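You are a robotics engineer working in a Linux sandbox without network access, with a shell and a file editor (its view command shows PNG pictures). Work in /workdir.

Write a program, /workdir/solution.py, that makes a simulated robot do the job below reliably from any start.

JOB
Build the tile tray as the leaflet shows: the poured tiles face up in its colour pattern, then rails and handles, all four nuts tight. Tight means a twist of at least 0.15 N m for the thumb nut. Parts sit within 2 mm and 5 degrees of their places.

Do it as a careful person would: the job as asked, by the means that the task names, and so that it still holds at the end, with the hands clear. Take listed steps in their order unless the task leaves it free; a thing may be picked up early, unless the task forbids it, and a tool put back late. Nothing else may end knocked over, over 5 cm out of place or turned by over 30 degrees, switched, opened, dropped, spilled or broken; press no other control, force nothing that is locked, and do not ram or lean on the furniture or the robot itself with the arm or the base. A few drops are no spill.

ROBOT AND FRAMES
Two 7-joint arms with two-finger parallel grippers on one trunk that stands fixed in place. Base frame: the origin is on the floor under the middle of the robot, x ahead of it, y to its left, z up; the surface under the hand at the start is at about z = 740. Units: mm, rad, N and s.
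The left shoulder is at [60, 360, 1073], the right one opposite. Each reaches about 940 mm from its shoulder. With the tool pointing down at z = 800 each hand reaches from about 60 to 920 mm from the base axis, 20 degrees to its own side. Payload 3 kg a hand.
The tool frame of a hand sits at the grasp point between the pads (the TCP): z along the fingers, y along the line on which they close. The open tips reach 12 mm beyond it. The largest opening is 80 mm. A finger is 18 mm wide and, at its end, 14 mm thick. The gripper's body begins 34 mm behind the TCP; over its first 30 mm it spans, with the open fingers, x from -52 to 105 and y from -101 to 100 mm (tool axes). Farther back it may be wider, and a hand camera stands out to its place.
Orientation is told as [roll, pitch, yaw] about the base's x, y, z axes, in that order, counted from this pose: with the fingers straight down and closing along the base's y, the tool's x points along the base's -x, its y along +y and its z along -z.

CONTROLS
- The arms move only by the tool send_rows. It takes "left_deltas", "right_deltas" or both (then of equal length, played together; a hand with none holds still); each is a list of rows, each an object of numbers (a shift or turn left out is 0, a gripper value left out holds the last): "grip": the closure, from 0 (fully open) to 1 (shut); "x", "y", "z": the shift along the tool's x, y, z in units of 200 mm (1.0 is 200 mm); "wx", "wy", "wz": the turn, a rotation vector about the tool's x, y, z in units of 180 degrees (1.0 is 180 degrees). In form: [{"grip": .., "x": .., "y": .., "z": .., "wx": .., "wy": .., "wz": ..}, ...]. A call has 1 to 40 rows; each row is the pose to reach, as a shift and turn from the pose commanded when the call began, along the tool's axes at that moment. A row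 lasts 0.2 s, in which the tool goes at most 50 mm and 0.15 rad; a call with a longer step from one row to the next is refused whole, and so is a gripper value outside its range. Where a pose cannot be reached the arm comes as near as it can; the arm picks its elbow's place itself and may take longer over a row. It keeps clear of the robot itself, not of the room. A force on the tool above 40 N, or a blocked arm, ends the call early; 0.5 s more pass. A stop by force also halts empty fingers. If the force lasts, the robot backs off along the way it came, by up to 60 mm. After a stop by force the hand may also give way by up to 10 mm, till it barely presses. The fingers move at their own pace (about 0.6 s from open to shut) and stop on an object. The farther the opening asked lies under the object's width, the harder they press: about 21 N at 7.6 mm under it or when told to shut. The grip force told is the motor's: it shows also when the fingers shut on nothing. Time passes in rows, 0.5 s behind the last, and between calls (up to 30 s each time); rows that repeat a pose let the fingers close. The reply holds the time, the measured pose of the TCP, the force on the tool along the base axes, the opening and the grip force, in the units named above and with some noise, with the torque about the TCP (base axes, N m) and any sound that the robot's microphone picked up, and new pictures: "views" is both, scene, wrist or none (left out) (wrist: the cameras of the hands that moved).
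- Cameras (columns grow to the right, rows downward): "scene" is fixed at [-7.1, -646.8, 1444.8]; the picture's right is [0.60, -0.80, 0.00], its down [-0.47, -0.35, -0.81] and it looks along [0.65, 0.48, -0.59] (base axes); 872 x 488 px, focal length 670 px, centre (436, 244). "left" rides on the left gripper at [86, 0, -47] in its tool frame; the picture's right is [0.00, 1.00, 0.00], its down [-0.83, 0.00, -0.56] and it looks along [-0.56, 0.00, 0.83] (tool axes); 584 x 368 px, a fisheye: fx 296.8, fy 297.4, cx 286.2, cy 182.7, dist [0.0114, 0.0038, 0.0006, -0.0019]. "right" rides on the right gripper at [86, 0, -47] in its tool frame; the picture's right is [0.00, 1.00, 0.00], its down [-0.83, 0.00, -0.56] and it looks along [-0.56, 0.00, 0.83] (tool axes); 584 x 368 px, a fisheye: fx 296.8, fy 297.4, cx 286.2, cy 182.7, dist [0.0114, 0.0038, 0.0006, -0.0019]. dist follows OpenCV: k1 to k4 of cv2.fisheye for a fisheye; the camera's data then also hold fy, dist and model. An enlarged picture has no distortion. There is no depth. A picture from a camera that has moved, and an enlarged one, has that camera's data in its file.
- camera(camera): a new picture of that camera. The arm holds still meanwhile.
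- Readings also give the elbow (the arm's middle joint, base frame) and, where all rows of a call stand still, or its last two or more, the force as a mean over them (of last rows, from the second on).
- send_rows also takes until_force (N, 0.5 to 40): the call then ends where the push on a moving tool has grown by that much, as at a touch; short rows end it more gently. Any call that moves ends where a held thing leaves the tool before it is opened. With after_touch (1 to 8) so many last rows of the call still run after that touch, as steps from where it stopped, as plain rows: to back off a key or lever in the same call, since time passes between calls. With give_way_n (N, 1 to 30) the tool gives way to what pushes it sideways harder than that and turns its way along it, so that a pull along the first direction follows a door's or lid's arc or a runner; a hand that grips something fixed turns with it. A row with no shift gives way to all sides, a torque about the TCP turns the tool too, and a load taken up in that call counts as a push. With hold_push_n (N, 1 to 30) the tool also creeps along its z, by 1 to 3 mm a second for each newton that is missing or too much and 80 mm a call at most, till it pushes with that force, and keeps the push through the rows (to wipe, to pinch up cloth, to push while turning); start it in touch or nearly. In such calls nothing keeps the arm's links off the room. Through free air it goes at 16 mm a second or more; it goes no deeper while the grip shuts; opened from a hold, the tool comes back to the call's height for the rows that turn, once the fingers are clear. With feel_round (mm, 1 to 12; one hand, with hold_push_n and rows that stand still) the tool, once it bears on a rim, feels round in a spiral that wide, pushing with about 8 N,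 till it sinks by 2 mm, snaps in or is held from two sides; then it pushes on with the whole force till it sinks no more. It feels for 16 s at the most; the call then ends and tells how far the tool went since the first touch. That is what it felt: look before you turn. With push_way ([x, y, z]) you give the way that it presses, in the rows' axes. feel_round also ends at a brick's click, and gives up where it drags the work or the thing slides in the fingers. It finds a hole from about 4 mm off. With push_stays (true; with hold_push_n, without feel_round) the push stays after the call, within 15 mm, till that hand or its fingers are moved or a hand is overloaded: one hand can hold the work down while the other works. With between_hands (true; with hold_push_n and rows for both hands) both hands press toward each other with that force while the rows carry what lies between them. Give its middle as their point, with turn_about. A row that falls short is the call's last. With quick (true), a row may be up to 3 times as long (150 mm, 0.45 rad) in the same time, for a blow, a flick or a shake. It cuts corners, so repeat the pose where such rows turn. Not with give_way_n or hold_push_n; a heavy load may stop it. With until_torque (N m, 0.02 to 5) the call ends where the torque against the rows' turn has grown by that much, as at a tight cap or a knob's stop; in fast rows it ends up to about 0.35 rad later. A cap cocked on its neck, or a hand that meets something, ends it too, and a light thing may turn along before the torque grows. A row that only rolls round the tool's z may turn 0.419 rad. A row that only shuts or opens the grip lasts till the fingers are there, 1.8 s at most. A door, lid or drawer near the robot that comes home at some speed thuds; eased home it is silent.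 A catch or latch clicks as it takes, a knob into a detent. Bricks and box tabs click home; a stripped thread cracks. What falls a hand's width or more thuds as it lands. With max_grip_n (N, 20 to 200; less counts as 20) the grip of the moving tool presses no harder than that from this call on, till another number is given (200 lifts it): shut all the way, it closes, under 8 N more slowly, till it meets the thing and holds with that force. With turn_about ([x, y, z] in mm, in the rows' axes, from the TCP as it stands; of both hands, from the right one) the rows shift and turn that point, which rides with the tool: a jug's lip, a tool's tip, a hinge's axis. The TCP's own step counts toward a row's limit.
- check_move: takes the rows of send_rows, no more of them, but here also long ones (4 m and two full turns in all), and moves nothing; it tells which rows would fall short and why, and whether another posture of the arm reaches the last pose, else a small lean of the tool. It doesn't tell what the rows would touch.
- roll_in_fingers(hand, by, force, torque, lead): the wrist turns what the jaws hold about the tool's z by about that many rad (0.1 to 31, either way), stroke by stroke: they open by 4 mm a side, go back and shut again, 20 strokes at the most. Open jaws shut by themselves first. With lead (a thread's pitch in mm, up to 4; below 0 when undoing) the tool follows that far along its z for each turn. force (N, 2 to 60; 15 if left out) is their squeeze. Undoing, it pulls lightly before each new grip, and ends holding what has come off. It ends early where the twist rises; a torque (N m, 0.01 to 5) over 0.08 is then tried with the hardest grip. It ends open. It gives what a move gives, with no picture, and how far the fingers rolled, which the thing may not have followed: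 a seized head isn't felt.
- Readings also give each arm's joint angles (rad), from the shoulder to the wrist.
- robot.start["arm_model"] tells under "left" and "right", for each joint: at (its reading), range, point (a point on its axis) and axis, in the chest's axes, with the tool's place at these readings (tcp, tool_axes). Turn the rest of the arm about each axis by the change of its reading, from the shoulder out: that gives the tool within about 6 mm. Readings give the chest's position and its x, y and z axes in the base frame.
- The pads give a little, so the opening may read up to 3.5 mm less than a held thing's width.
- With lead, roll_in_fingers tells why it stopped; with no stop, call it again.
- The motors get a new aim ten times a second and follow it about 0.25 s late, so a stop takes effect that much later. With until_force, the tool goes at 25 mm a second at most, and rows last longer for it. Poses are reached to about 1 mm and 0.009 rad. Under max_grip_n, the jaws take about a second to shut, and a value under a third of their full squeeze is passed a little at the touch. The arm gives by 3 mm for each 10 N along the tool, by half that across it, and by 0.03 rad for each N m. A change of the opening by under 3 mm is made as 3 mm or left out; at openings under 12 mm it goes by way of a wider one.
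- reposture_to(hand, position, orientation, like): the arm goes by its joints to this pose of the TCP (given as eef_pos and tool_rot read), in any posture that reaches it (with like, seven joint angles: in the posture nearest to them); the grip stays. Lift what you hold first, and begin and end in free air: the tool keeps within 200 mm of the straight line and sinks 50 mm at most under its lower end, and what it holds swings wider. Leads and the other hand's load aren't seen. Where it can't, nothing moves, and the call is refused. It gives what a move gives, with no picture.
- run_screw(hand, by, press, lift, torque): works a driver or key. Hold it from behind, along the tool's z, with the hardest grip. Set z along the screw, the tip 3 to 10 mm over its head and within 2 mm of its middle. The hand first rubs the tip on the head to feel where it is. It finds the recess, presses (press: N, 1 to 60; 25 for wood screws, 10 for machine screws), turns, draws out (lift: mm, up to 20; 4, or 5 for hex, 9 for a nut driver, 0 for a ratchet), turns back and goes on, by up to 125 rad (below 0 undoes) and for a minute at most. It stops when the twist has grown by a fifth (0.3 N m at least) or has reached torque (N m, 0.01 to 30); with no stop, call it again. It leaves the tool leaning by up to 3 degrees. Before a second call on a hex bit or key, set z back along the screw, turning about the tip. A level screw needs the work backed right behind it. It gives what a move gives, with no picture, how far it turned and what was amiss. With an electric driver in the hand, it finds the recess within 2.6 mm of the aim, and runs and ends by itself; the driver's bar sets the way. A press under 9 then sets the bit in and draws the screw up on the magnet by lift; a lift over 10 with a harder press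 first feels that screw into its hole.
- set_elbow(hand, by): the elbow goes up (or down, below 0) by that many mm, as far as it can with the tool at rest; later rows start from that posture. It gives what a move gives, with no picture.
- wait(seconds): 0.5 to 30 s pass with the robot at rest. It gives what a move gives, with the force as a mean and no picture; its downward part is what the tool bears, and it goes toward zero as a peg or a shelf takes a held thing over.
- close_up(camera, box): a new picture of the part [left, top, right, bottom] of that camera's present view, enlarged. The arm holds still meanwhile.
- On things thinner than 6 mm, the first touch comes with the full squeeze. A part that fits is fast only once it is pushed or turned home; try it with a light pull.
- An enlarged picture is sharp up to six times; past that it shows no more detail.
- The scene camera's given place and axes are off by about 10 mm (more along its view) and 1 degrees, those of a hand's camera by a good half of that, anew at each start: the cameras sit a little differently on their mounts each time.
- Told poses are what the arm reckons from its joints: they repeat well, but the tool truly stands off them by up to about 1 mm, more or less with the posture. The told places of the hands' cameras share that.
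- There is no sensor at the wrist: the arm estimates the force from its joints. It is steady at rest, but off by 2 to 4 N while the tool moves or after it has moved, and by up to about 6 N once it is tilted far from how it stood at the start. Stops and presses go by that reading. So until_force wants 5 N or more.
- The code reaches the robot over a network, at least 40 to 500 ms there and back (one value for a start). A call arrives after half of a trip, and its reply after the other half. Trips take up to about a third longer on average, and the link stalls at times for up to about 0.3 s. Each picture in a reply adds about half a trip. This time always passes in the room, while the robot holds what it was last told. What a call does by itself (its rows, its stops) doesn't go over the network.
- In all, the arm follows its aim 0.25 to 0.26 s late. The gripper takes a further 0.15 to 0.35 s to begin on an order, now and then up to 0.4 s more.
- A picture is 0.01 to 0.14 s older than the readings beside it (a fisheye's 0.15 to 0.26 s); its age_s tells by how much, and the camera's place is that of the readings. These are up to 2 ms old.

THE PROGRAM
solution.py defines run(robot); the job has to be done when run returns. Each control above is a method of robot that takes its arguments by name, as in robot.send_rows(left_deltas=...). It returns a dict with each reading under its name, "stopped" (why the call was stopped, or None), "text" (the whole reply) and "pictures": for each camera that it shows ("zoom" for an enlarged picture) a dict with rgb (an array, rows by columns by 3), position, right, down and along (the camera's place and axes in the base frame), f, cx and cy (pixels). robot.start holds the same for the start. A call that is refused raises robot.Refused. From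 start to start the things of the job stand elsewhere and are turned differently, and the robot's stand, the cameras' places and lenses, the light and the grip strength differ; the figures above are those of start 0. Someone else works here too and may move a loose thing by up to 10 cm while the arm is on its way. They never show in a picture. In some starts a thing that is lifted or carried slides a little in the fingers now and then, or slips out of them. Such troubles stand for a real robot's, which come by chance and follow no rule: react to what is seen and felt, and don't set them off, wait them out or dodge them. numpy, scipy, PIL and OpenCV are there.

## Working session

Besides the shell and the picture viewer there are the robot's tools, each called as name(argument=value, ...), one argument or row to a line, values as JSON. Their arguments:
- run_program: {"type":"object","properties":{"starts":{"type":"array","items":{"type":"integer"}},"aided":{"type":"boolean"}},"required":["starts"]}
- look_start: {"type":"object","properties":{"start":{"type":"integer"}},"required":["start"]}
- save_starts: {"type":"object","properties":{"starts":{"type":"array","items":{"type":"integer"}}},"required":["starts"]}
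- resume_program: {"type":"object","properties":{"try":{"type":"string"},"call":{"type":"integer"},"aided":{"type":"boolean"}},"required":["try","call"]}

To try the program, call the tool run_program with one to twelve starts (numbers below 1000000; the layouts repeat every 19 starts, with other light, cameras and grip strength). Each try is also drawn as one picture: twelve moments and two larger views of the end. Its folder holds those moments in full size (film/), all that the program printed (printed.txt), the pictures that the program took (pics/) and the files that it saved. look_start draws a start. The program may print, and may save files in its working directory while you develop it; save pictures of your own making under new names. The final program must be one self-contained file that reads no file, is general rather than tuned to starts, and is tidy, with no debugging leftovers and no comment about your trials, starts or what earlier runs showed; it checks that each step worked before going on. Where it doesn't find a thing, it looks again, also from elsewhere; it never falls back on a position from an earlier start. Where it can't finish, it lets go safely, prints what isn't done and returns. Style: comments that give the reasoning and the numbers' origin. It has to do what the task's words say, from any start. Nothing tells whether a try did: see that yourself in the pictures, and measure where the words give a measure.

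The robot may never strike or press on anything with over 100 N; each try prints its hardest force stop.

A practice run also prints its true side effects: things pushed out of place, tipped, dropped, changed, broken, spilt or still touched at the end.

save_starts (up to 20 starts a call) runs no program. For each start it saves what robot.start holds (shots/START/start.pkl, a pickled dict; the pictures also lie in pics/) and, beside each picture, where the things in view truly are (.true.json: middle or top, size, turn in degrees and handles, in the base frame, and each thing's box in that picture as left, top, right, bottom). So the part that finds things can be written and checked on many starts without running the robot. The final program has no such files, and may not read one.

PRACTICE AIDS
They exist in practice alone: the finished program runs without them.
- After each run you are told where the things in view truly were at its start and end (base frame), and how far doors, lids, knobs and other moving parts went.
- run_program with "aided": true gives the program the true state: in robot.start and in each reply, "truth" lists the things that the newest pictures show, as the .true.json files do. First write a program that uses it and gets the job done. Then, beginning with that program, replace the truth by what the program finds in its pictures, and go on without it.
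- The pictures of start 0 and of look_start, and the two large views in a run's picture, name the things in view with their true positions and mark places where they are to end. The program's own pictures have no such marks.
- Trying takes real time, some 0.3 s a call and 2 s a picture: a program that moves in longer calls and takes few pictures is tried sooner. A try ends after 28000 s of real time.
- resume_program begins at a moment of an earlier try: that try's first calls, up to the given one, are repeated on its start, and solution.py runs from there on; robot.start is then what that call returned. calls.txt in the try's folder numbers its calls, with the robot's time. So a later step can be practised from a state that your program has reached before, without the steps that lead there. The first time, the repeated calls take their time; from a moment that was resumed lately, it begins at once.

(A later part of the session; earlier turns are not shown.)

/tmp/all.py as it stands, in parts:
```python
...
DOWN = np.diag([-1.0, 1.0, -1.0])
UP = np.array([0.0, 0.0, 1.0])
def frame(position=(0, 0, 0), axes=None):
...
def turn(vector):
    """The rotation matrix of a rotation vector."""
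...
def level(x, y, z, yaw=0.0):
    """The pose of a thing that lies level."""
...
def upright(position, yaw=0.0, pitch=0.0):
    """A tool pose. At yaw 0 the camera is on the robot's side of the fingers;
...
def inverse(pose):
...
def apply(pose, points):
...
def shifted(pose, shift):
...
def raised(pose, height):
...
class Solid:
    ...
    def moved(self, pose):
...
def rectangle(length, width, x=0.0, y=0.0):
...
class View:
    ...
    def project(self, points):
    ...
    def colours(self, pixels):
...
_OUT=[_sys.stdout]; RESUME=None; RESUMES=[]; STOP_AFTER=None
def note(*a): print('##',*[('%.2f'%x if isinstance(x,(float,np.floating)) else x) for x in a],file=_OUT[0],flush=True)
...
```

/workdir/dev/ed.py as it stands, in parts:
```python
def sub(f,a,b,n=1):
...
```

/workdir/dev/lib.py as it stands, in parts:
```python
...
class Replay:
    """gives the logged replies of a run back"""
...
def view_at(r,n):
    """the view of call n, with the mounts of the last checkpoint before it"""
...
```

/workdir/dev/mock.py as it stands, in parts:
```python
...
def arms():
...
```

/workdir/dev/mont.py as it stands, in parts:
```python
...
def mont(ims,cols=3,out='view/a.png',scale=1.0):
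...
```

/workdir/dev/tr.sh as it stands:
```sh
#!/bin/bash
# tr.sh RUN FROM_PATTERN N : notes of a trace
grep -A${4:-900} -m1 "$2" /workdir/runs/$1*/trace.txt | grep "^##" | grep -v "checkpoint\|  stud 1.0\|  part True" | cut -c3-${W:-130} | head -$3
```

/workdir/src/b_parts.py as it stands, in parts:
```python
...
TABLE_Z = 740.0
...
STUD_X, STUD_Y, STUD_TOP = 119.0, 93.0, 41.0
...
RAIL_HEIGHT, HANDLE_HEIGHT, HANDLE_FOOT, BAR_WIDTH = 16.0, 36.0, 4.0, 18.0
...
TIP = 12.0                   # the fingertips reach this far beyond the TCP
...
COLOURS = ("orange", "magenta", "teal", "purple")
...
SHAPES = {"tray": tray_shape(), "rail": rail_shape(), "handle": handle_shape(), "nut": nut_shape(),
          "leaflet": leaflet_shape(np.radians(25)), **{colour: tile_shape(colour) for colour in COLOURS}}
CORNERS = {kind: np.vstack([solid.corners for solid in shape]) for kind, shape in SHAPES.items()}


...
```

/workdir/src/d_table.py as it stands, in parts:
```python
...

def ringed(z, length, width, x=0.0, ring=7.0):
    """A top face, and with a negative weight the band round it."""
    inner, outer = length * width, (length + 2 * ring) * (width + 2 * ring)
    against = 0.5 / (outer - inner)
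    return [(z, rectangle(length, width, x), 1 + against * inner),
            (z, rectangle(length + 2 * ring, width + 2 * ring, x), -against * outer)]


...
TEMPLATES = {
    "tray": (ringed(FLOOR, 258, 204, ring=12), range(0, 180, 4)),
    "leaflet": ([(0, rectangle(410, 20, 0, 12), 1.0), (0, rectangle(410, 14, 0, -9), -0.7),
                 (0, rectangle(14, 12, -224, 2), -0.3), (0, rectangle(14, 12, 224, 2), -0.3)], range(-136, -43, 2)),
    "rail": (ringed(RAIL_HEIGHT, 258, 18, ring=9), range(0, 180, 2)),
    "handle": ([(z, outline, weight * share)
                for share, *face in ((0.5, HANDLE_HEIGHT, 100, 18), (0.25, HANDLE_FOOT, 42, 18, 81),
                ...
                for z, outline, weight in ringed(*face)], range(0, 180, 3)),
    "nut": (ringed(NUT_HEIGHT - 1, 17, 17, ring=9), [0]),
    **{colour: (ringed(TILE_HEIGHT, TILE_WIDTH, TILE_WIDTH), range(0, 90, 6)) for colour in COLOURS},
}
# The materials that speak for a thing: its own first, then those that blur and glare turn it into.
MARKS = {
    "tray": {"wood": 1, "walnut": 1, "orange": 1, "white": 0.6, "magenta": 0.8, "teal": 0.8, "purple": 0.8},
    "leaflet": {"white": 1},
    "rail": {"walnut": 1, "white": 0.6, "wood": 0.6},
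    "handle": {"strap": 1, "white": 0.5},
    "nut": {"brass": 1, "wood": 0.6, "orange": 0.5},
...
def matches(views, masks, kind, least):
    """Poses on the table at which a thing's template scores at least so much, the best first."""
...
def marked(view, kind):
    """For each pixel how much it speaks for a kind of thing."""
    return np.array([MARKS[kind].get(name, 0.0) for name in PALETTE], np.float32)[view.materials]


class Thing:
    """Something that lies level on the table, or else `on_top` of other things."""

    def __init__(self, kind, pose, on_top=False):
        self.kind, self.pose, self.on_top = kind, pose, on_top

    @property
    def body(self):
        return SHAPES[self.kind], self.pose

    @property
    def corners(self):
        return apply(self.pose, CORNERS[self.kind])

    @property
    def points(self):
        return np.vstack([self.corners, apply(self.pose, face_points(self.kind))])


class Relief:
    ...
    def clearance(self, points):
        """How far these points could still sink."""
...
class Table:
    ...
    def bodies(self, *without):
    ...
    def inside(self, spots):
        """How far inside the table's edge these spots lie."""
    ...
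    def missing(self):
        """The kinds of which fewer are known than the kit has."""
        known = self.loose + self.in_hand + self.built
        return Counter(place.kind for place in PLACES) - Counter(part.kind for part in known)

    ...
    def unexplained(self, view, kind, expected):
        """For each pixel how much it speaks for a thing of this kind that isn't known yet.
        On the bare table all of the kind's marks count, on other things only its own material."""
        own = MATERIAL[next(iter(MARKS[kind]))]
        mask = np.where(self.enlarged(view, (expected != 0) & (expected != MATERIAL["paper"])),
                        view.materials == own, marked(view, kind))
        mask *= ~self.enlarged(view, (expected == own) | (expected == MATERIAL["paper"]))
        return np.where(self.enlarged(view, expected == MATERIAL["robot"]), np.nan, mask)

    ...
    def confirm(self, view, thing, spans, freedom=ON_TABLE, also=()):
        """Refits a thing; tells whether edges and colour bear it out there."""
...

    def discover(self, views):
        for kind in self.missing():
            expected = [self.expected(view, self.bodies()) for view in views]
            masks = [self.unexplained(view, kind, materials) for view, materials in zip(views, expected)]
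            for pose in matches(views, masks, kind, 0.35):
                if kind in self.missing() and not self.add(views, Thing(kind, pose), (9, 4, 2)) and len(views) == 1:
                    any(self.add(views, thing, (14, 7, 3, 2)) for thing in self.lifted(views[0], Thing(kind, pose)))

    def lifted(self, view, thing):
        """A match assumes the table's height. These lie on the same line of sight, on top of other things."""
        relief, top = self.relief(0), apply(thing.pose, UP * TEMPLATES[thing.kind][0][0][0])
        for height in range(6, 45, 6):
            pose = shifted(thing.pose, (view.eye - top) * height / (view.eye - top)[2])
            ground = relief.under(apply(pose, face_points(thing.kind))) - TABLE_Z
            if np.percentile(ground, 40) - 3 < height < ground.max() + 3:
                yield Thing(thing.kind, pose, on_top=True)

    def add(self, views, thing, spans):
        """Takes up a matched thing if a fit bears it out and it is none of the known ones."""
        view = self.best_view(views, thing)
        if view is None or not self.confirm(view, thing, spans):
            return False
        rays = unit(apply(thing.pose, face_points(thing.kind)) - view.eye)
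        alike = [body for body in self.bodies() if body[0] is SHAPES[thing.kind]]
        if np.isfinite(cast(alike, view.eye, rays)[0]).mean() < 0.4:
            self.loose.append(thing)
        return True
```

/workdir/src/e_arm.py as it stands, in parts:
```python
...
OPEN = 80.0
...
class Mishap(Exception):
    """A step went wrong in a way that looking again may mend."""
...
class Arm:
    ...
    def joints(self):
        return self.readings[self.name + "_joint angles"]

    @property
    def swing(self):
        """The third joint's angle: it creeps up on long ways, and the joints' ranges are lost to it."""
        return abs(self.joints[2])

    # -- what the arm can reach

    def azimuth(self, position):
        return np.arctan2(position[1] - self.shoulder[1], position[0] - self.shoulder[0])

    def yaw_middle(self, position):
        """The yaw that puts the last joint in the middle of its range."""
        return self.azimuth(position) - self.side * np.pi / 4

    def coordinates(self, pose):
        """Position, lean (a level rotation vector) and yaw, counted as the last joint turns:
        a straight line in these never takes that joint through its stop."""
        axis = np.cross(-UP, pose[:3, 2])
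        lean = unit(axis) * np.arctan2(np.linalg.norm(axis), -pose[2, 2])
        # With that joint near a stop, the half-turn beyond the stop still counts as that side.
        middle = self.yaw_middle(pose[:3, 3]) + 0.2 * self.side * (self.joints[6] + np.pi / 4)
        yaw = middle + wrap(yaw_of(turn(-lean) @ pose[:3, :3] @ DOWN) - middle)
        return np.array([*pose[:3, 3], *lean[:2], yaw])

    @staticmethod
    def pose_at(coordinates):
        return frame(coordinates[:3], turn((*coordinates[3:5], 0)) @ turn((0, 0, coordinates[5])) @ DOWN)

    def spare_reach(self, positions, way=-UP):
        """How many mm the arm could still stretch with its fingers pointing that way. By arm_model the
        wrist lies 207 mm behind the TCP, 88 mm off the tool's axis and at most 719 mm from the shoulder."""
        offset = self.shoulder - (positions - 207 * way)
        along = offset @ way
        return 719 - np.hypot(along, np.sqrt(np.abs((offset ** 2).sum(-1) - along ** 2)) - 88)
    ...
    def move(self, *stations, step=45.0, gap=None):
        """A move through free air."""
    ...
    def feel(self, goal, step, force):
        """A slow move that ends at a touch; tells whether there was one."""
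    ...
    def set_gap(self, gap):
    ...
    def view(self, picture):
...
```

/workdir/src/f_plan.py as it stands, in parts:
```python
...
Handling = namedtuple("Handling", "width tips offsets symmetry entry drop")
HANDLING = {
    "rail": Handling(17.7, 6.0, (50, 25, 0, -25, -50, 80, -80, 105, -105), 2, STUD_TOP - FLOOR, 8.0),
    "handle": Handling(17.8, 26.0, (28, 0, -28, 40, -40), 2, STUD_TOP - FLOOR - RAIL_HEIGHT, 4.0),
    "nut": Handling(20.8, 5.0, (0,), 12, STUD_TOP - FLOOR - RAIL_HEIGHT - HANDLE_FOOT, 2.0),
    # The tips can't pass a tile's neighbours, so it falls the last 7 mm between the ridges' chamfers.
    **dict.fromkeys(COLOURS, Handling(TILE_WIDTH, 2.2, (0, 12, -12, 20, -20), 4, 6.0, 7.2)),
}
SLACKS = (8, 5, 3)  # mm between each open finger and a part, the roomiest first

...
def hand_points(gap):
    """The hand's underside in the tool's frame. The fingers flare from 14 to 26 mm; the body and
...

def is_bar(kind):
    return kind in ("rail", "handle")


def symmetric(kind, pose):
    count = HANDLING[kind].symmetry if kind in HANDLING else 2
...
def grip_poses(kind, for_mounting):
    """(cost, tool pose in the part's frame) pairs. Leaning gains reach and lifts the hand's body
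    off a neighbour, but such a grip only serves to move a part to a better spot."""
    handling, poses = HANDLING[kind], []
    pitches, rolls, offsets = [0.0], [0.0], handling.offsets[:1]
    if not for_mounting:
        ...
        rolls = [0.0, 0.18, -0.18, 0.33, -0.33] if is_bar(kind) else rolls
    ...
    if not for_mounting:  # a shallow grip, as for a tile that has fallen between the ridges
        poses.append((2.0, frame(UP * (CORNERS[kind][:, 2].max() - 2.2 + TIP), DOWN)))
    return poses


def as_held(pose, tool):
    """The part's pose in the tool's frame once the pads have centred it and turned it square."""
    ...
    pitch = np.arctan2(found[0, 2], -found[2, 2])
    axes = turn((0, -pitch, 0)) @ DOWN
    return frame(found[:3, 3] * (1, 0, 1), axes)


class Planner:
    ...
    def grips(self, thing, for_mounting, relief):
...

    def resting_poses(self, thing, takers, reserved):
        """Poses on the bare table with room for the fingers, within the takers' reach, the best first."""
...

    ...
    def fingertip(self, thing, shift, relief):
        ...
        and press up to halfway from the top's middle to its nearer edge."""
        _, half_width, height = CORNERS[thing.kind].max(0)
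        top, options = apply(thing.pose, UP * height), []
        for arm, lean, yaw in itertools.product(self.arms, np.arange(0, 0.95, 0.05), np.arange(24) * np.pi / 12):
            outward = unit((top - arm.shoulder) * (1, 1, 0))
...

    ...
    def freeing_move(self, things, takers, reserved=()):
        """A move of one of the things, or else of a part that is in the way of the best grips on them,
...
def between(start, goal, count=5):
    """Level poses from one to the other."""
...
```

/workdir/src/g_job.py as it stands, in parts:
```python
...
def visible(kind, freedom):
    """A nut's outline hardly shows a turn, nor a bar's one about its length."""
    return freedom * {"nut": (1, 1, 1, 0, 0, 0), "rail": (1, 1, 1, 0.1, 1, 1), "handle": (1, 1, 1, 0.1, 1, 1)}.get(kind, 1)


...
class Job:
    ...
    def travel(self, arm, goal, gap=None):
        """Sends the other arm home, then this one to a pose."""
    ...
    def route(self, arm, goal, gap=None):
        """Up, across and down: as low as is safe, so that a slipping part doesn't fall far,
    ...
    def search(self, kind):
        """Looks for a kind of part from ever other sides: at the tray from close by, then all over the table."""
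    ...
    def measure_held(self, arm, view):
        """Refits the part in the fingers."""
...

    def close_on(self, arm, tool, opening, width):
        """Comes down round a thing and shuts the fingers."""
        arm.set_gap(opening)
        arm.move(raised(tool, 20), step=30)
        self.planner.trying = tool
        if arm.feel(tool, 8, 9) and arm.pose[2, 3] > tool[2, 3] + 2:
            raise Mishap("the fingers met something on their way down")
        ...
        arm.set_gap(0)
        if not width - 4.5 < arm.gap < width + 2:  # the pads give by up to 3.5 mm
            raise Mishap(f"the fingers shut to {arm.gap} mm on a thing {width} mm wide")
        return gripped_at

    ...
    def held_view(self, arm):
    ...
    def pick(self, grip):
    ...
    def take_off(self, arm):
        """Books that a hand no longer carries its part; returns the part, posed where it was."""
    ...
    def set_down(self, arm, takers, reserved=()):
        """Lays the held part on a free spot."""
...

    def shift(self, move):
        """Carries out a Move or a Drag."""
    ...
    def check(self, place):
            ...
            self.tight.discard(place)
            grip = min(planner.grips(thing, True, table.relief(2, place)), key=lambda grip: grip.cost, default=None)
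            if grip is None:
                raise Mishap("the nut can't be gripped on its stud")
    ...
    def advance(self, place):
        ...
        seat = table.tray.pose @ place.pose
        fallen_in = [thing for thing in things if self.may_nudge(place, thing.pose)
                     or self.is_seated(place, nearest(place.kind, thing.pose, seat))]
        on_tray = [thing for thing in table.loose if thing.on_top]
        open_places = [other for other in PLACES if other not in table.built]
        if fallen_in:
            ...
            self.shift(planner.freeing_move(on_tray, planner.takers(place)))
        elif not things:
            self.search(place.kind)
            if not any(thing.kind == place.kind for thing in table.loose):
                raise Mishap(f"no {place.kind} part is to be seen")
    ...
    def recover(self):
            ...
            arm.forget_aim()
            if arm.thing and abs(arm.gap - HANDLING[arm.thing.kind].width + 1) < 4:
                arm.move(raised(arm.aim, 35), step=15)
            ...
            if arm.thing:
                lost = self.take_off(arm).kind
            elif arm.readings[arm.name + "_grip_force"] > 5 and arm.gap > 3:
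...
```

```bash
cd /workdir && sed -n 268,283p src/g_job.py; W=150 dev/tr.sh 028_start312 "PLACE 13" 14; cat > /tmp/s2.py <<'EOF'
from lib import *
r=Replay('028_start312')
ns=[n for n,(a,b,c) in sorted(r.log.items()) if a=='close_up' and n>336]
print(ns)
EOF
dev/py /tmp/s2.py; cat dev/common.py | head -40
```

```text
        # One view leaves the height of a part that lies on other things unsure by 8 mm.
        also = [self.side_view(kind, before)] if thing.on_top else []
        self.planner.trying = tool
        self.hover(arm, raised(tool, 110 if is_bar(kind) else 75), OPEN)
        self.glance(arm)
        if thing not in table.loose or apart(thing.pose, before) > 15:
            raise Mishap("the part has been moved")
        view = arm.zoom(thing.corners + (0 if is_bar(kind) else 0.4) * (thing.corners - thing.corners.mean(0)))
        found = table.confirm(view, thing, (9, 5) * thing.on_top + (3, 1.5, 1), CLOSE, also)
        note('  part', found, thing.pose[:3, 3], np.degrees(yaw_of(thing.pose)), 'moved', (thing.pose - before)[:3, 3])  # dbg
        if not found:
            table.loose.remove(thing)
            raise Mishap("the part doesn't show clearly from close by")

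    def held_view(self, arm):
        return arm.zoom(box(arm.pose @ arm.held, *(CORNERS[arm.thing.kind].max(0) * (2, 2, 1) + (16, 16, 0))))
 === PLACE 13 rail
 pick rail right [ 587.26 -458.45  740.  ] cost 0.28 lean 0.00 swing 0.13
   part False [ 587.11 -458.57  740.  ] 9.86 moved [-0.15 -0.12  0.  ]
 !!! MISHAP the part doesn't show clearly from close by
 survey True {}
 pick rail right [ 586.62 -458.67  740.  ] cost 1.28 lean 0.00 swing 0.16
   part False [ 587.13 -458.52  740.  ] 9.92 moved [0.51 0.15 0.  ]
 !!! MISHAP the part doesn't show clearly from close by
 survey True {}
 pick rail right [ 587.28 -458.53  740.  ] cost 2.28 lean 0.00 swing 0.18
   part False [ 587.24 -458.59  740.  ] 9.96 moved [-0.04 -0.06  0.  ]
 !!! MISHAP the part doesn't show clearly from close by
 survey True {}
 pick rail right [ 586.72 -458.77  740.  ] cost 3.28 lean 0.00 swing 0.19
[355, 360, 362, 364, 367, 369, 373, 377, 396, 415, 434, 453, 472, 491, 511, 530]
import numpy as np, cv2, pickle, sys, time, json, glob, os
from scipy.spatial.transform import Rotation
from scipy.optimize import least_squares
from scipy import ndimage
np.set_printoptions(precision=2,suppress=True,linewidth=200)
sys.path.insert(0,'/workdir/dev')
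from mont import mont
def load(run):
    return pickle.load(open(glob.glob(f'/workdir/runs/{run}*/log.pkl')[0],'rb'))
```

```bash
cd /workdir && cat > /tmp/s2.py <<'EOF'
from lib import *
r=Replay('028_start312')
ims=[]
for n in (355,377,396,415):
    v,st=view_at(r,n); ims.append(v.rgb[...,::-1]); print(v.size)
mont(ims,2)
EOF
cat dev/mont.py; dev/py /tmp/s2.py
```

```text
import cv2,numpy as np,sys
def mont(ims,cols=3,out='view/a.png',scale=1.0):
    ims=[cv2.imread(i) if isinstance(i,str) else i for i in ims]
    if scale!=1: ims=[cv2.resize(i,None,fx=scale,fy=scale,interpolation=cv2.INTER_AREA) for i in ims]
    w=max(i.shape[1] for i in ims); rows=[]
    for k in range(0,len(ims),cols):
        sub=ims[k:k+cols]; h=max(i.shape[0] for i in sub); row=np.zeros((h,w*cols,3),np.uint8)
        for j,i in enumerate(sub): row[:i.shape[0],j*w:j*w+i.shape[1]]=i
        rows.append(row)
    cv2.imwrite(out,np.vstack(rows))
if __name__=='__main__':
    mont(sys.argv[2:],int(sys.argv[1]))
[584 584]
[584 584]
[584 584]
[584 584]
```

View /workdir/view/a.png

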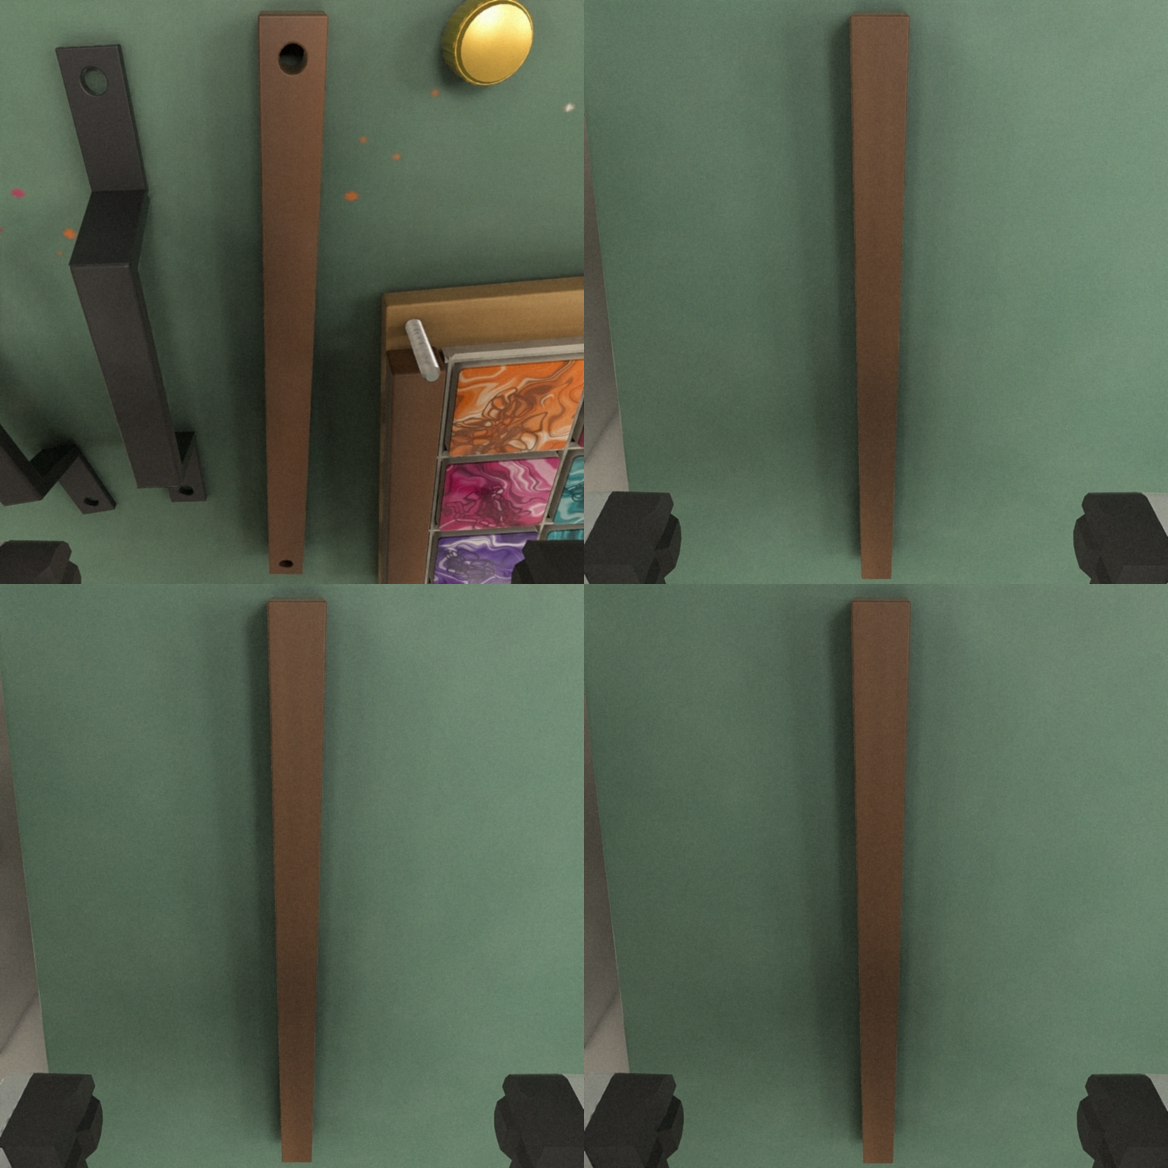

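```bash
cd /workdir && cat src/a_geometry.py; cat dev/build.py; cat dev/x10.py | head -30; grep -n "" dev/rec.py 2>/dev/null | head -90
```

```text
# ----------------------------------------------------------------------------
# Poses (4 x 4 matrices, mm)
# ----------------------------------------------------------------------------

# The tool's axes with the fingers straight down and closing along the base's y.
DOWN = np.diag([-1.0, 1.0, -1.0])
UP = np.array([0.0, 0.0, 1.0])


def frame(position=(0, 0, 0), axes=None):
    pose = np.eye(4)
    pose[:3, 3] = position
    if axes is not None:
        pose[:3, :3] = axes
    return pose


def turn(vector):
    """The rotation matrix of a rotation vector."""
    return cv2.Rodrigues(np.asarray(vector, float))[0]


def turn_of(axes):
    """The rotation vector of a rotation matrix."""
    return Rotation.from_matrix(axes).as_rotvec()


def level(x, y, z, yaw=0.0):
    """The pose of a thing that lies level."""
    return frame((x, y, z), turn((0, 0, yaw)))


def upright(position, yaw=0.0, pitch=0.0):
    """A tool pose. At yaw 0 the camera is on the robot's side of the fingers;
    a positive pitch raises the camera and makes it look down more steeply."""
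    return frame(position, turn((0, 0, yaw)) @ turn((0, pitch, 0)) @ DOWN)


def inverse(pose):
    return frame(-pose[:3, :3].T @ pose[:3, 3], pose[:3, :3].T)


def apply(pose, points):
    return np.asarray(points, float) @ pose[:3, :3].T + pose[:3, 3]


def shifted(pose, shift):
    return frame(pose[:3, 3] + shift, pose[:3, :3])


def raised(pose, height):
    return shifted(pose, UP * height)


def yaw_of(pose):
    return np.arctan2(pose[1, 0], pose[0, 0])


def tilt_of(pose):
    return np.arccos(np.clip(pose[2, 2], -1, 1))


def wrap(angle, period=2 * np.pi):
    return (angle + period / 2) % period - period / 2


def unit(vector):
    return vector / np.maximum(np.linalg.norm(vector, axis=-1, keepdims=True), 1e-9)


def apart(a, b):
    """The level distance between two poses."""
    return float(np.linalg.norm(a[:2, 3] - b[:2, 3]))


# ----------------------------------------------------------------------------
# Shapes: lists of convex solids whose faces carry a material
# ----------------------------------------------------------------------------

class Solid:
    """A convex body between two rings of corners."""

    def __init__(self, first, second, material):
        count = len(first)
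        self.corners = np.vstack([first, second]).astype(float)
        faces = [[i, (i + 1) % count, count + (i + 1) % count, count + i] for i in range(count)]
        faces += [list(range(count)), list(range(count, 2 * count))]
        self.material = material
        self.middle = self.corners.mean(0)
        self.radius = np.linalg.norm(self.corners - self.middle, axis=1).max()
        planes, faces_at = [], {}
        for index, face in enumerate(faces):
            ring = self.corners[face]
            normal = unit(np.cross(ring, np.roll(ring, -1, 0)).sum(0))
            normal *= np.sign(normal @ (ring[0] - self.middle))
            planes.append([*normal, normal @ ring[0]])
            for pair in zip(face, face[1:] + face[:1]):
                faces_at.setdefault(tuple(sorted(pair)), []).append(index)
        self.planes = np.array(planes)
        self.edges = np.array(list(faces_at))
        self.edge_faces = np.array(list(faces_at.values()))

    def moved(self, pose):
        return Solid(*np.split(apply(pose, self.corners), 2), self.material)

    def looks(self, pose):
        """For each face its row of TINTS: faces that don't point up lie in shade."""
        return 2 * MATERIAL[self.material] + (self.planes[:, :3] @ pose[2, :3] < 0.5)

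    def entry(self, eye, rays):
        """How far each ray goes till it enters (inf if it misses), and through which face."""
        slope = rays @ self.planes[:, :3].T
        slope[np.abs(slope) < 1e-9] = 1e-9
        reach = (self.planes[:, 3] - self.planes[:, :3] @ eye) / slope
        entering = np.where(slope < 0, reach, -np.inf)
        near, far = entering.max(1), np.where(slope > 0, reach, np.inf).min(1)
        return np.where((near < far) & (near > 0), near, np.inf), entering.argmax(1)

    def top(self, pose, spots, margin):
        """The height of the solid, grown by `margin`, over level spots (-inf beside it)."""
        normals = self.planes[:, :3] @ pose[:3, :3].T
        sideways = np.linalg.norm(normals[:, :2], axis=1)
        room = self.planes[:, 3] + normals @ pose[:3, 3] + margin * sideways - spots @ normals[:, :2].T
        rise = np.where(np.abs(normals[:, 2]) < 1e-6, 1e-6, normals[:, 2])
        top, bottom = (room / rise)[:, rise > 0].min(1), (room / rise)[:, rise < 0].max(1)
        return np.where(top >= bottom, top, -np.inf)


def prism(outline, z0, z1, material, taper=1.0):
    outline = np.asarray(outline, float)
    middle = outline.mean(0)
    return Solid(np.insert(outline, 2, z0, 1), np.insert(middle + (outline - middle) * taper, 2, z1, 1), material)


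def rectangle(length, width, x=0.0, y=0.0):
    return np.array([[-1, -1], [1, -1], [1, 1], [-1, 1]]) * [length / 2, width / 2] + [x, y]


def circle(diameter, x=0.0, y=0.0, count=20):
    angles = np.arange(count) * 2 * np.pi / count
    return np.column_stack([np.cos(angles), np.sin(angles)]) * diameter / 2 + [x, y]


def extruded(profile, axis, start, end, material):
    """A bar along x (axis 0) or y (axis 1) with a profile given as (across, z)."""
    profile = np.asarray(profile, float)
    return Solid(np.insert(profile, axis, start, 1), np.insert(profile, axis, end, 1), material)
import sys,glob,pickle,base64,re,os
def source(dev=True):
    s=''.join(open(f).read() for f in sorted(glob.glob('/workdir/src/*.py')))
    if dev: return s+open('/workdir/dev/rec.py').read()
    out=[]; dedent=False
    for l in s.split('\n'):
        if l.endswith('# dbg'):
            dedent=l.split('#')[0].rstrip().endswith(':') and l.strip().startswith('if'); continue
        out.append(l[2:] if dedent else l); dedent=False
    return '\n'.join(out)
if __name__=='__main__':
    a=sys.argv[1:]; s=source(a[:1]!=['final'])
    for x in a:
        if x.startswith('resume='):
            run,n=x[7:].split(':'); states=pickle.load(open(glob.glob(f'/workdir/runs/{run}*/log.pkl')[0],'rb'))[1]
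            s+=f'\nRESUMES.append({base64.b64encode(pickle.dumps((int(n),states[int(n)])))!r})\n'
        if x.startswith('stop='): s+=f'\nSTOP_AFTER={x[5:]}\n'
        if x.startswith('with='): s+='\n'+open(x[5:]).read()
    compile(s,'solution.py','exec'); open('/workdir/solution.py','w').write(s)
def run(robot):
    robot=Rec(robot); job=Job(robot); robot.restore(job); T=job.table
    def tz(a): return a.readings[a.name+'_wrist_torque'][2]
    def j7(a): return -a.side*(a.readings[a.name+'_joint angles'][6]+0.785)
    def roll(a,by,lead=0,rest=0,**kw):
        n=int(np.ceil(abs(by)/0.41)); rows=[dict(wz=by*k/n/np.pi,z=lead*by*k/n/2/np.pi/200) for k in range(1,n+1)]
        return a.call('send_rows',**{a.name+'_deltas':rows+rows[-1:]*rest},**kw)
    try:
      for i,place in enumerate(PLACES[16:18]):
        grip=job.planner.mounting_grip(place)
        while grip is None:
            job.advance(place); grip=job.planner.mounting_grip(place)
        a=grip.arm; job.pick(grip); tool=job.line_up(a,place)
        top=raised(tool,HANDLING['nut'].entry)
        for off in ((2.5,0,0),(0,-2.5,0),(-2.5,2,0),(0,0,0))[2*i:2*i+2]+((0,0,0),)*(i==0):
            t=shifted(top,tool[:3,:3]@off); a.move(raised(t,4),step=10); a.feel(raised(t,-8),1,5); p=(inverse(top)@a.pose)[:3,3]
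            r=a.call('send_rows',**{a.name+'_deltas':[{}]*2},hold_push_n=8,feel_round=4); a.forget_aim()
            print('off',off,'touch',p,'then',(inverse(top)@a.pose)[:3,3],str(r['stopped'])[:90],'%.0f'%r['time_s'])
            if off!=(0,0,0): a.move(raised(top,8),step=5)
        job.take_off(a); T.built.append(place); out=[]; hits=0
        for k in range(13):
            j=j7(a); r=roll(a,2.4-j,1.0,0,until_torque=0.25); t0=tz(a); went=j7(a)-j
            a.call('wait',seconds=0.5); t1=tz(a); a.set_gap(30); t2=tz(a)
            out.append('%.1f%s[%.2f %.2f]z%.1f'%(went,'S'*bool(r['stopped']),t0-t2,t1-t2,a.pose[2,3]))
            hits+=abs(t1-t2)>0.12
            if hits==3: break
            roll(a,-2.4-j7(a)); a.set_gap(0)
        print(*out); a.forget_aim(); a.set_gap(33)
        roll(a,-j7(a)); r=a.call('roll_in_fingers',hand=a.name,by=10,torque=0.2,lead=1.0); print(r.get('fingers rolled'),r['stopped']); a.forget_aim()
        a.move(raised(a.aim,30)); print((job.inspect(place)-T.tray.pose@place.pose)[:3,3])
1:
2:import time as _time, pickle as _pickle, base64 as _b64, sys as _sys
3:np.set_printoptions(precision=2,suppress=True,linewidth=200)
4:_OUT=[_sys.stdout]; RESUME=None; RESUMES=[]; STOP_AFTER=None
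5:def note(*a): print('##',*[('%.2f'%x if isinstance(x,(float,np.floating)) else x) for x in a],file=_OUT[0],flush=True)
6:def dpose(a,b,world=False):
7:    e=inverse(a)@b
8:    return (b-a)[:3,3] if world else e[:3,3],(turn_of(e[:3,:3])*1000).round()
9:def state_of(job):
10:    t=job.table; th=lambda x:None if x is None else (x.kind,x.pose.copy(),x.on_top)
11:    return dict(outline=t.outline,tray=th(t.tray),leaflet=th(t.leaflet),loose=[th(x) for x in t.loose],built=[PLACES.index(p) for p in t.built],
12:        arms=[dict(green=a.green,mount=a.mount,aim=a.aim,landings=a.landings,lens={k:v for k,v in a.lens.items() if k!='rgb'}) for a in job.arms],failed=list(job.planner.failed),tight=[PLACES.index(p) for p in job.tight],place=PLACES.index(job.arms[0].robot.place),
13:        readings={k:v for k,v in job.arms[0].readings.items() if k not in('pictures','text')})
14:def put_state(job,s):
15:    t=job.table; th=lambda x:Thing(x[0],x[1],x[2] is True)
16:    t.outline=s['outline']; t.tray=th(s['tray']); t.leaflet=th(s['leaflet']); t.loose=[th(x) for x in s['loose']]; t.built=[PLACES[i] for i in s['built']]
17:    for a,d in zip(job.arms,s['arms']):
18:        a.__dict__.update(d); a.lens=dict(d['lens'],rgb=np.zeros((368,584,3),np.uint8))
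19:    job.planner.failed=list(s['failed']); job.tight={PLACES[i] for i in s.get('tight',[])}; job.arms[0].readings.update(s['readings'])
20:def _slim(r):
21:    r=dict(r)
22:    if r.get('pictures'): r['pictures']={k:{a:b for a,b in v.items() if a!='rgb'} for k,v in r['pictures'].items()}
23:    return r
24:class Rec:
25:    def __init__(s,robot):
26:        s.robot=robot; s.start=dict(robot.start); s.Refused=robot.Refused; s.n=0; s.states={}; s.log={0:('start',{},_slim(s.start))}
27:        s.done=0; s.place=PLACES[0]; s.state=None; s.live=type(robot).__name__!='Replay'; s.t0=_time.time()
28:        resume=RESUME
29:        if RESUMES and s.start.get('time_s',0)>1:
30:            resume=min((_pickle.loads(_b64.b64decode(x)) for x in RESUMES),key=lambda x:abs(x[1]['readings']['time_s']-s.start['time_s']))
31:            print('resumed',resume[0],resume[1]['readings']['time_s'],s.start['time_s'])
32:        if resume:
33:            s.n,s.state=resume
34:            s.start=dict(s.state['readings'],pictures={h:dict(d['lens'],rgb=np.full((368,584,3),d.get('green',(100,120,98)),np.uint8)) for h,d in zip(('left','right'),s.state['arms'])})
35:        if s.live: _OUT[0]=open('trace.txt','w')
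36:    def restore(s,job):
37:        if s.state: put_state(job,s.state); s.done=int(s.state.get('place',len(job.table.built)) not in s.state['built'])
38:        return bool(s.state)
39:    def checkpoint(s,job):
40:        s.states[s.n]=state_of(job); note('checkpoint',s.n,'real %.0f'%(_time.time()-s.t0)); s.save()
41:        if STOP_AFTER and PLACES.index(s.place)>=STOP_AFTER: raise Unfinished('told to stop')
42:    def __getattr__(s,name):
43:        def call(**kw):
44:            t=_time.time(); s.n+=1
45:            try: r=getattr(s.robot,name)(**kw)
46:            except s.Refused as e:
47:                s.log[s.n]=(name,kw,str(e)); note('REFUSED',name,e); raise
48:            s.log[s.n]=(name,kw,_slim(r))
49:            short=' '.join(f"{k[:5]}={len(v) if k.endswith('deltas') else v}" for k,v in kw.items())
50:            h='left' if 'left' in short else 'right'
51:            if s.live: print(s.n,name,short,'(%.1f)'%(_time.time()-t),*[r[k] for k in('time_s',*[h+k for k in('_eef_pos','_tool_rot','_ft_force','_finger_gap','_grip_force')],'stopped') if r.get(k) is not None],file=_OUT[0],flush=True)
52:            if s.live and (name not in('send_rows','camera','close_up','wait') or 'sound' in r.get('text','').lower()): print('    TEXT',' | '.join(l for l in r.get('text','').split('\n') if not l.startswith(('left_','right_','chest','time_s','left joints','right joints'))),file=_OUT[0],flush=True)
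53:            return r
54:        return call
55:    def save(s):
56:        if s.live: _pickle.dump((s.log,s.states),open('log.pkl','wb'))
```

```bash
cd /workdir && cp -r src /tmp/src_028 && mkdir -p dev/bak && cp -r src dev/bak/src_028 && cat > /tmp/e2.py <<'EOF'
from ed import *
sub('b_parts.py','''CORNERS = {kind: np.vstack([solid.corners for solid in shape]) for kind, shape in SHAPES.items()}
''','''# A bar that slips from the fingers may land on its side, and then counts as a kind of its own:
# the part that it is, and that part's pose in its frame. A fallen handle's origin lies between its feet.
FALLEN = {f"fallen {kind}": (kind, frame((0, -middle, BAR_WIDTH / 2 - 0.1), turn((-np.pi / 2, 0, 0))))
          for kind, middle in (("rail", RAIL_HEIGHT / 2), ("handle", HANDLE_FOOT / 2))}
SHAPES.update({fallen: [solid.moved(pose) for solid in SHAPES[kind]] for fallen, (kind, pose) in FALLEN.items()})
CORNERS = {kind: np.vstack([solid.corners for solid in shape]) for kind, shape in SHAPES.items()}


def part_of(kind):
    return FALLEN[kind][0] if kind in FALLEN else kind


def is_bar(kind):
    return part_of(kind) in ("rail", "handle")
''')
sub('f_plan.py','''def is_bar(kind):
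    return kind in ("rail", "handle")


''','')
sub('d_table.py','def ringed(z, length, width, x=0.0, ring=7.0):','def ringed(z, length, width, x=0.0, y=0.0, ring=7.0, share=1.0):')
sub('d_table.py','''    return [(z, rectangle(length, width, x), 1 + against * inner),
            (z, rectangle(length + 2 * ring, width + 2 * ring, x), -against * outer)]''','''    return [(z, rectangle(length, width, x, y), share * (1 + against * inner)),
            (z, rectangle(length + 2 * ring, width + 2 * ring, x, y), -share * against * outer)]''')
between('d_table.py','    "handle": ([(z, outline','    "nut": (ringed','''    "handle": (ringed(HANDLE_HEIGHT, 100, 18, share=0.5) + ringed(HANDLE_FOOT, 42, 18, 81, share=0.25)
               + ringed(HANDLE_FOOT, 42, 18, -81, share=0.25), range(0, 180, 3)),
''')
sub('d_table.py','''range(0, 90, 6)) for colour in COLOURS},
''','''range(0, 90, 6)) for colour in COLOURS},
    "fallen rail": (ringed(BAR_WIDTH, 258, 16, ring=9), range(0, 180, 2)),
    "fallen handle": (ringed(BAR_WIDTH - 3, 100, 5, 0, 31.5, 12, 0.5) + ringed(BAR_WIDTH - 3, 44, 4, 80, 0, 12, 0.25)
                      + ringed(BAR_WIDTH - 3, 44, 4, -80, 0, 12, 0.25), range(0, 360, 2)),
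''')
sub('d_table.py','MARKS[kind].get(name, 0.0)','MARKS[part_of(kind)].get(name, 0.0)')
sub('d_table.py','next(iter(MARKS[kind]))','next(iter(MARKS[part_of(kind)]))')
sub('d_table.py','Counter(part.kind for part in known)','Counter(part_of(part.kind) for part in known)')
between('d_table.py','    def discover(self, views):','    def lifted(','''    def discover(self, views):
        for kind in filter(lambda kind: part_of(kind) in self.missing(), TEMPLATES):
            expected = [self.expected(view, self.bodies()) for view in views]
            masks = [self.unexplained(view, kind, materials) for view, materials in zip(views, expected)]
            for pose in matches(views, masks, kind, 0.35):
                if part_of(kind) in self.missing() and not self.add(views, Thing(kind, pose), (9, 4, 2)) and len(views) == 1:
                    any(self.add(views, thing, (14, 7, 3, 2)) for thing in self.lifted(views[0], Thing(kind, pose)))

''')
sub('d_table.py','''        alike = [body for body in self.bodies() if body[0] is SHAPES[thing.kind]]
''','''        alike = [body for body in self.bodies() for kind, shape in SHAPES.items()
                 if body[0] is shape and part_of(kind) == part_of(thing.kind)]
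''')
sub('d_table.py','''class Thing:
''','''def shows_hole(view, pose):
    """Whether the nearer end of a rail has a dark spot on top: its outline alone hardly tells which face is up."""
    end = np.sign(apply(inverse(pose), view.eye)[0])
    spots = np.mgrid[-20:5, -4:5, :1].reshape(3, -1).T + (STUD_X, 0, RAIL_HEIGHT)
    red = view.colours(view.project(apply(pose, spots * (end, 1, 1)))[None])[0, :, 0]
    note('  hole', np.percentile(red, 6) / np.median(red))  # dbg
    return np.percentile(red, 6) < 0.65 * np.median(red)


class Thing:
''')
sub('f_plan.py','''    # The tips can't pass''','''    # A fallen bar is gripped near an end, which leaves room for the other hand.
    "fallen rail": Handling(RAIL_HEIGHT, 6.0, (66, 25, 0, -25, -66, 100, -100), 2, None, None),
    "fallen handle": Handling(HANDLE_FOOT, 4.0, (84,), 1, None, None),
    # The tips can't pass''')
sub('f_plan.py','''        poses.append((2.0, frame(UP * (CORNERS[kind][:, 2].max() - 2.2 + TIP), DOWN)))
''','''        poses.append((2.0, frame((-offsets[0], 0, CORNERS[kind][:, 2].max() - 2.2 + TIP), DOWN)))
    if handling.symmetry == 1:  # its other end is the mirror image
        poses += [(cost, level(0, 0, 0, np.pi) @ pose) for cost, pose in poses]
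''')
sub('f_plan.py','''    axes = turn((0, -pitch, 0)) @ DOWN
    return frame(found''','''    axes = turn((0, -pitch, 0)) @ DOWN @ turn((0, 0, np.pi * (found[1, 1] < 0)))
    return frame(found''')
sub('f_plan.py','''        _, half_width, height = CORNERS[thing.kind].max(0)
        top, options = apply(thing.pose, UP * height), []
''','''        face, options = TEMPLATES[thing.kind][0][0][1], []
        top, half_width = apply(thing.pose, (*face.mean(0), CORNERS[thing.kind][:, 2].max())), np.ptp(face[:, 1]) / 2
''')
sub('f_plan.py','''    def resting_poses(''','''    def meeting(self, giver, taker):
        """How two hands pass on a fallen bar, each leaning by 45 degrees to its own side and with its
        camera turned away from the other: the giver's tool pose, the upright part's pose in that
        tool's frame, and the taker's tool pose in the part's frame."""
        kind, righting = FALLEN[giver.thing.kind]
        relief, options = self.table.relief(12), []
        hands = np.vstack([hand_points(OPEN), hand_points(OPEN) + (0, 0, -BACK_OFF)])
        for lying in symmetric(giver.thing.kind, giver.held):
            held = max(symmetric(kind, lying @ righting), key=lambda pose: pose[0, 0])
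            taking = frame((-TAKING[kind], 0, HANDLING[kind].tips + TIP), DOWN)
            for x, y, yaw in itertools.product(range(480, 760, 20), range(-240, 241, 40), (0, np.pi)):
                giving = frame((x, y, TABLE_Z), turn((-giver.side * np.pi / 4, 0, 0))) @ upright((0, 0, 0), yaw)
                tools, corners = [giving, giving @ held @ taking], apply(giving @ held, CORNERS[kind])
                if tools[1][1, 2] * taker.side < 0 and self.table.inside(corners).min() > 20:
                    height = 15 - relief.clearance(np.vstack([corners, *(apply(tool, hands) for tool in tools)]))
                    strain = sum(self.strain(arm, raised(tool, height)) for arm, tool in zip((giver, taker), tools))
                    options.append((strain + height / 40 + abs(y) / 400, raised(giving, height), held, taking))
        cost, *best = min(options, key=lambda option: option[0])
        if cost == np.inf:
            raise Mishap("there is no room for the hands to meet")
        return best

    def resting_poses(''')
sub('f_plan.py','''SLACKS = (8, 5, 3)''','''TAKING = {"rail": 66, "handle": 40}  # where the other hand then grips: the hands' bodies stay 20 mm apart
BACK_OFF = 60                        # how far a hand draws back from a bar that the other one holds
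SLACKS = (8, 5, 3)''')
sub('g_job.py','''    return freedom * {"nut": (1, 1, 1, 0, 0, 0), "rail": (1, 1, 1, 0.1, 1, 1), "handle": (1, 1, 1, 0.1, 1, 1)}.get(kind, 1)
''','''    return freedom * ((1, 1, 1, 0, 0, 0) if kind == "nut" else (1, 1, 1, 0.1, 1, 1) if is_bar(kind) else 1)
''')
sub('g_job.py','''        if not width - 4.5 < arm.gap < width + 2:  # the pads give by up to 3.5 mm
''','''        if not arm.holds(width):
''')
sub('g_job.py','''            if arm.thing and abs(arm.gap - HANDLING[arm.thing.kind].width + 1) < 4:''','''            if arm.thing and arm.holds(HANDLING[arm.thing.kind].width):''')
sub('e_arm.py','''    # -- what the arm can reach
''','''    def holds(self, width):
        """Whether the shut fingers have something of this width between them. The pads give by up to 3.5 mm."""
        return max(width - 4.5, 1) < self.gap < width + 2.5

    # -- what the arm can reach
''')
sub('g_job.py','''        arm.set_gap(opening)
        arm.move(raised(tool, 20), step=30)
        self.planner.trying = tool
        if arm.feel(tool, 8, 9) and arm.pose[2, 3] > tool[2, 3] + 2:''','''        arm.set_gap(opening)
        arm.move(shifted(tool, 20 * above), step=30)
        self.planner.trying = tool
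        if arm.feel(tool, 8, 9) and (arm.pose - tool)[:3, 3] @ above > 2:''')
sub('g_job.py','def close_on(self, arm, tool, opening, width):','def close_on(self, arm, tool, opening, width, above=UP):')
sub('g_job.py','''        found = table.confirm(view, thing, (9, 5) * thing.on_top''','''        if part_of(kind) == "rail" and not thing.on_top:
            thing.kind = "rail" if shows_hole(view, thing.pose) else "fallen rail"
            if thing.kind != kind:
                raise Mishap("another face of the rail is up")
        found = table.confirm(view, thing, (9, 5) * thing.on_top''')
sub('g_job.py','''    def shift(self, move):''','''    def set_upright(self, grip):
        """Stands a fallen bar up. Near the table a hand can't lean by over 25 degrees to its side,
        so the other hand takes the bar over by its top, in the air."""
        giver, (kind, _) = grip.arm, FALLEN[grip.thing.kind]
        taker, width = self.arms[giver is self.arms[0]], HANDLING[kind].width
        self.pick(grip)
        giving, held, taking = self.planner.meeting(giver, taker)
        lying = inverse(giver.held) @ held
        note('meeting', giver.name, giving[:3, 3], np.degrees(giver.coordinates(giving)[3:]))  # dbg
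        self.planner.trying = giving
        self.travel(giver, giving)
        self.measure_held(giver, self.held_view(giver))
        tool, leaving = giver.pose @ giver.held @ lying @ taking, taker

        def way_out(arm, pose):
            """Straight back, then to the arm's own side: the hands' bodies pass each other without turning."""
            back = pose @ frame((0, 0, -BACK_OFF))
            return [back, back, shifted(back, (0, 200 * arm.side, 60))]

        self.route(taker, way_out(taker, tool)[-1], width + 20)
        try:
            taker.move(*way_out(taker, tool)[:2], step=30)
            gripped_at = self.close_on(taker, tool, width + 20, width, -tool[:3, 2])
            taker.thing, giver.thing, leaving = giver.thing, None, giver
            taker.thing.kind, taker.held = kind, as_held(tool @ inverse(taking), gripped_at)
        finally:
            leaving.set_gap(width + 20)
            leaving.move(*way_out(leaving, leaving.aim), step=30)
        self.measure_held(taker, self.held_view(taker))
        self.set_down(taker, self.arms)

    def shift(self, move):''')
sub('g_job.py','''        open_places = [other''','''        fallen = [thing for thing in table.loose if thing.kind in FALLEN]
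        open_places = [other''')
sub('g_job.py','fallen_in','dropped_in',0)
sub('g_job.py','''        elif not things:
            self.search(place.kind)
            if not any(thing.kind == place.kind for thing in table.loose):''','''        elif fallen:
            if grip := planner.best_grip(fallen[0]):
                self.set_upright(grip)
            else:
                self.shift(planner.freeing_move(fallen[:1], self.arms))
        elif not things:
            self.search(place.kind)
            if not any(part_of(thing.kind) == place.kind for thing in table.loose):''')
sub('g_job.py','''            grip = min(planner.grips(thing, True, table.relief(2, place)), key=lambda grip: grip.cost, default=None)
''','''            grip = planner.best_grip(thing, place)
''')
sub('g_job.py','lost = self.take_off(arm).kind','lost = part_of(self.take_off(arm).kind)')
sub('f_plan.py','''    @staticmethod
    def drop(''','''    def best_grip(self, thing, *without):
        """The best of a thing's upright grips, if any."""
        return min(self.grips(thing, True, self.table.relief(2, thing, *without)), key=lambda grip: grip.cost, default=None)

    @staticmethod
    def drop(''')
EOF
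dev/py /tmp/e2.py; grep -n "checkpoint" runs/028_start312/trace.txt | tail -14 | head -6
cat > /tmp/s3.py <<'EOF'
from lib import *
import io,contextlib
# hole test on all recorded approach close-ups of rails
for d in sorted(glob.glob('/workdir/runs/02[268]_start*/')):
    name=d.split('/')[-2]; r=Replay(name); lines=open(d+'trace.txt').read().split('\n'); out=[]
    for i,l in enumerate(lines):
        if l.startswith('## pick rail'):
            for j in range(i,min(i+25,len(lines))):
                if lines[j].startswith('##   part'):
                    n=int(lines[j-1].split()[0]); w=lines[j].replace('[',' ').replace(']',' ').split()
                    pose=level(*map(float,w[3:6]),np.radians(float(w[6]))); v,st=view_at(r,n)
                    f=io.StringIO(); _OUT[0]=f; shows_hole(v,pose); out.append(f.getvalue().split()[-1]+w[2][0]); break
    print(name,*out)
EOF
dev/py /tmp/s3.py
```

```text
477:## checkpoint 305 real 450
503:## checkpoint 322 real 472
509:## checkpoint 324 real 475
544:## checkpoint 352 real 511
575:## checkpoint 371 real 544
581:## checkpoint 373 real 547Traceback (most recent call last):
  File "/tmp/s3.py", line 12, in <module>
    f=io.StringIO(); _OUT[0]=f; shows_hole(v,pose); out.append(f.getvalue().split()[-1]+w[2][0]); break
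                     ^^^^
NameError: name '_OUT' is not defined. Did you mean: 'MOUNT'?
```

```bash
cd /workdir && sed -i 's/^import io,contextlib/import io,contextlib; from lib import _OUT/' /tmp/s3.py && dev/py /tmp/s3.py 2>&1 | tail -20; sed -n 575,600p runs/028_start312/trace.txt | cut -c1-150
```

```text
Traceback (most recent call last):
  File "/tmp/s3.py", line 10, in <module>
    n=int(lines[j-1].split()[0]); w=lines[j].replace('[',' ').replace(']',' ').split()
ValueError: invalid literal for int() with base 10: '##'
## checkpoint 371 real 544
372 send_rows left_=13 (1.8) 532.8 [523.6, 32.6, 881.2] [-0.004, 0.003, 0.096] [0.1, 1.2, -2.1] 79.7 0.2
373 close_up camer=left box=[30, 81, 548, 220] (1.0)
##   tray 0.83 [615.57  41.13 739.55] 95.52 moved 0.94
##   seated 0.66 1.00 4.33 [-2.17  0.04 -0.38] [ -2. -23.   9.] 0.64
## === PLACE 13 rail
## checkpoint 373 real 547
## pick rail right [ 587.26 -458.45  740.  ] cost 0.28 lean 0.00 swing 0.13
374 send_rows left_=14 (2.7) 537.3 [640.0, 540.1, 1069.9] [0.002, 0.004, 0.003] [-0.8, 1.7, -1.4] 79.7 0.0
375 send_rows right=7 (1.2) 539.5 [538.1, -466.6, 868.3] [-0.004, -0.002, 0.171] [-0.3, -2.2, 0.5] 79.8 0.1
376 camera camer=right (1.1)
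377 close_up camer=right box=[266, 14, 306, 307] (1.1)
##   part False [ 587.11 -458.57  740.  ] 9.86 moved [-0.15 -0.12  0.  ]
## !!! MISHAP the part doesn't show clearly from close by
378 wait secon=0.5 (1.1) 541.7 [538.3, -466.8, 868.6] [-0.004, -0.002, 0.171] [-0.3, -2.2, 0.6] 79.8 0.0
379 wait secon=0.5 (0.9) 542.9 [538.3, -466.8, 868.6] [-0.004, -0.002, 0.171] [-0.4, -2.2, 0.5] 79.8 0.0
380 send_rows right=9 (2.3) 545.5 [699.9, -250.4, 1069.4] [0.002, 0.101, 0.003] [-0.9, 0.2, 0.3] 14.1 0.0
381 camera camer=right (1.0)
382 send_rows right=6 (1.2) 547.9 [600.0, -430.3, 1069.8] [0.002, 0.199, 0.001] [-0.2, -1.2, 0.0] 14.1 0.0
383 camera camer=right (0.9)
384 send_rows right=6 (1.5) 550.3 [470.2, -269.8, 1070.4] [-0.002, 0.25, -0.004] [0.3, -1.4, 0.1] 14.1 0.1
385 camera camer=right (1.0)
386 send_rows right=9 (1.9) 553.4 [640.5, -540.3, 1069.5] [0.003, 0.0, 0.002] [0.8, -0.8, 0.1] 14.1 0.0
387 send_rows left_=8 (1.2) 556.0 [699.2, 249.3, 1070.6] [-0.003, 0.094, 0.0] [-0.8, 1.6, -1.0] 13.5 0.0
388 camera camer=left (1.0)
389 send_rows left_=6 (1.4) 558.3 [600.3, 430.8, 1070.1] [-0.002, 0.197, -0.003] [-0.6, 0.6, 0.1] 13.5 0.1
```

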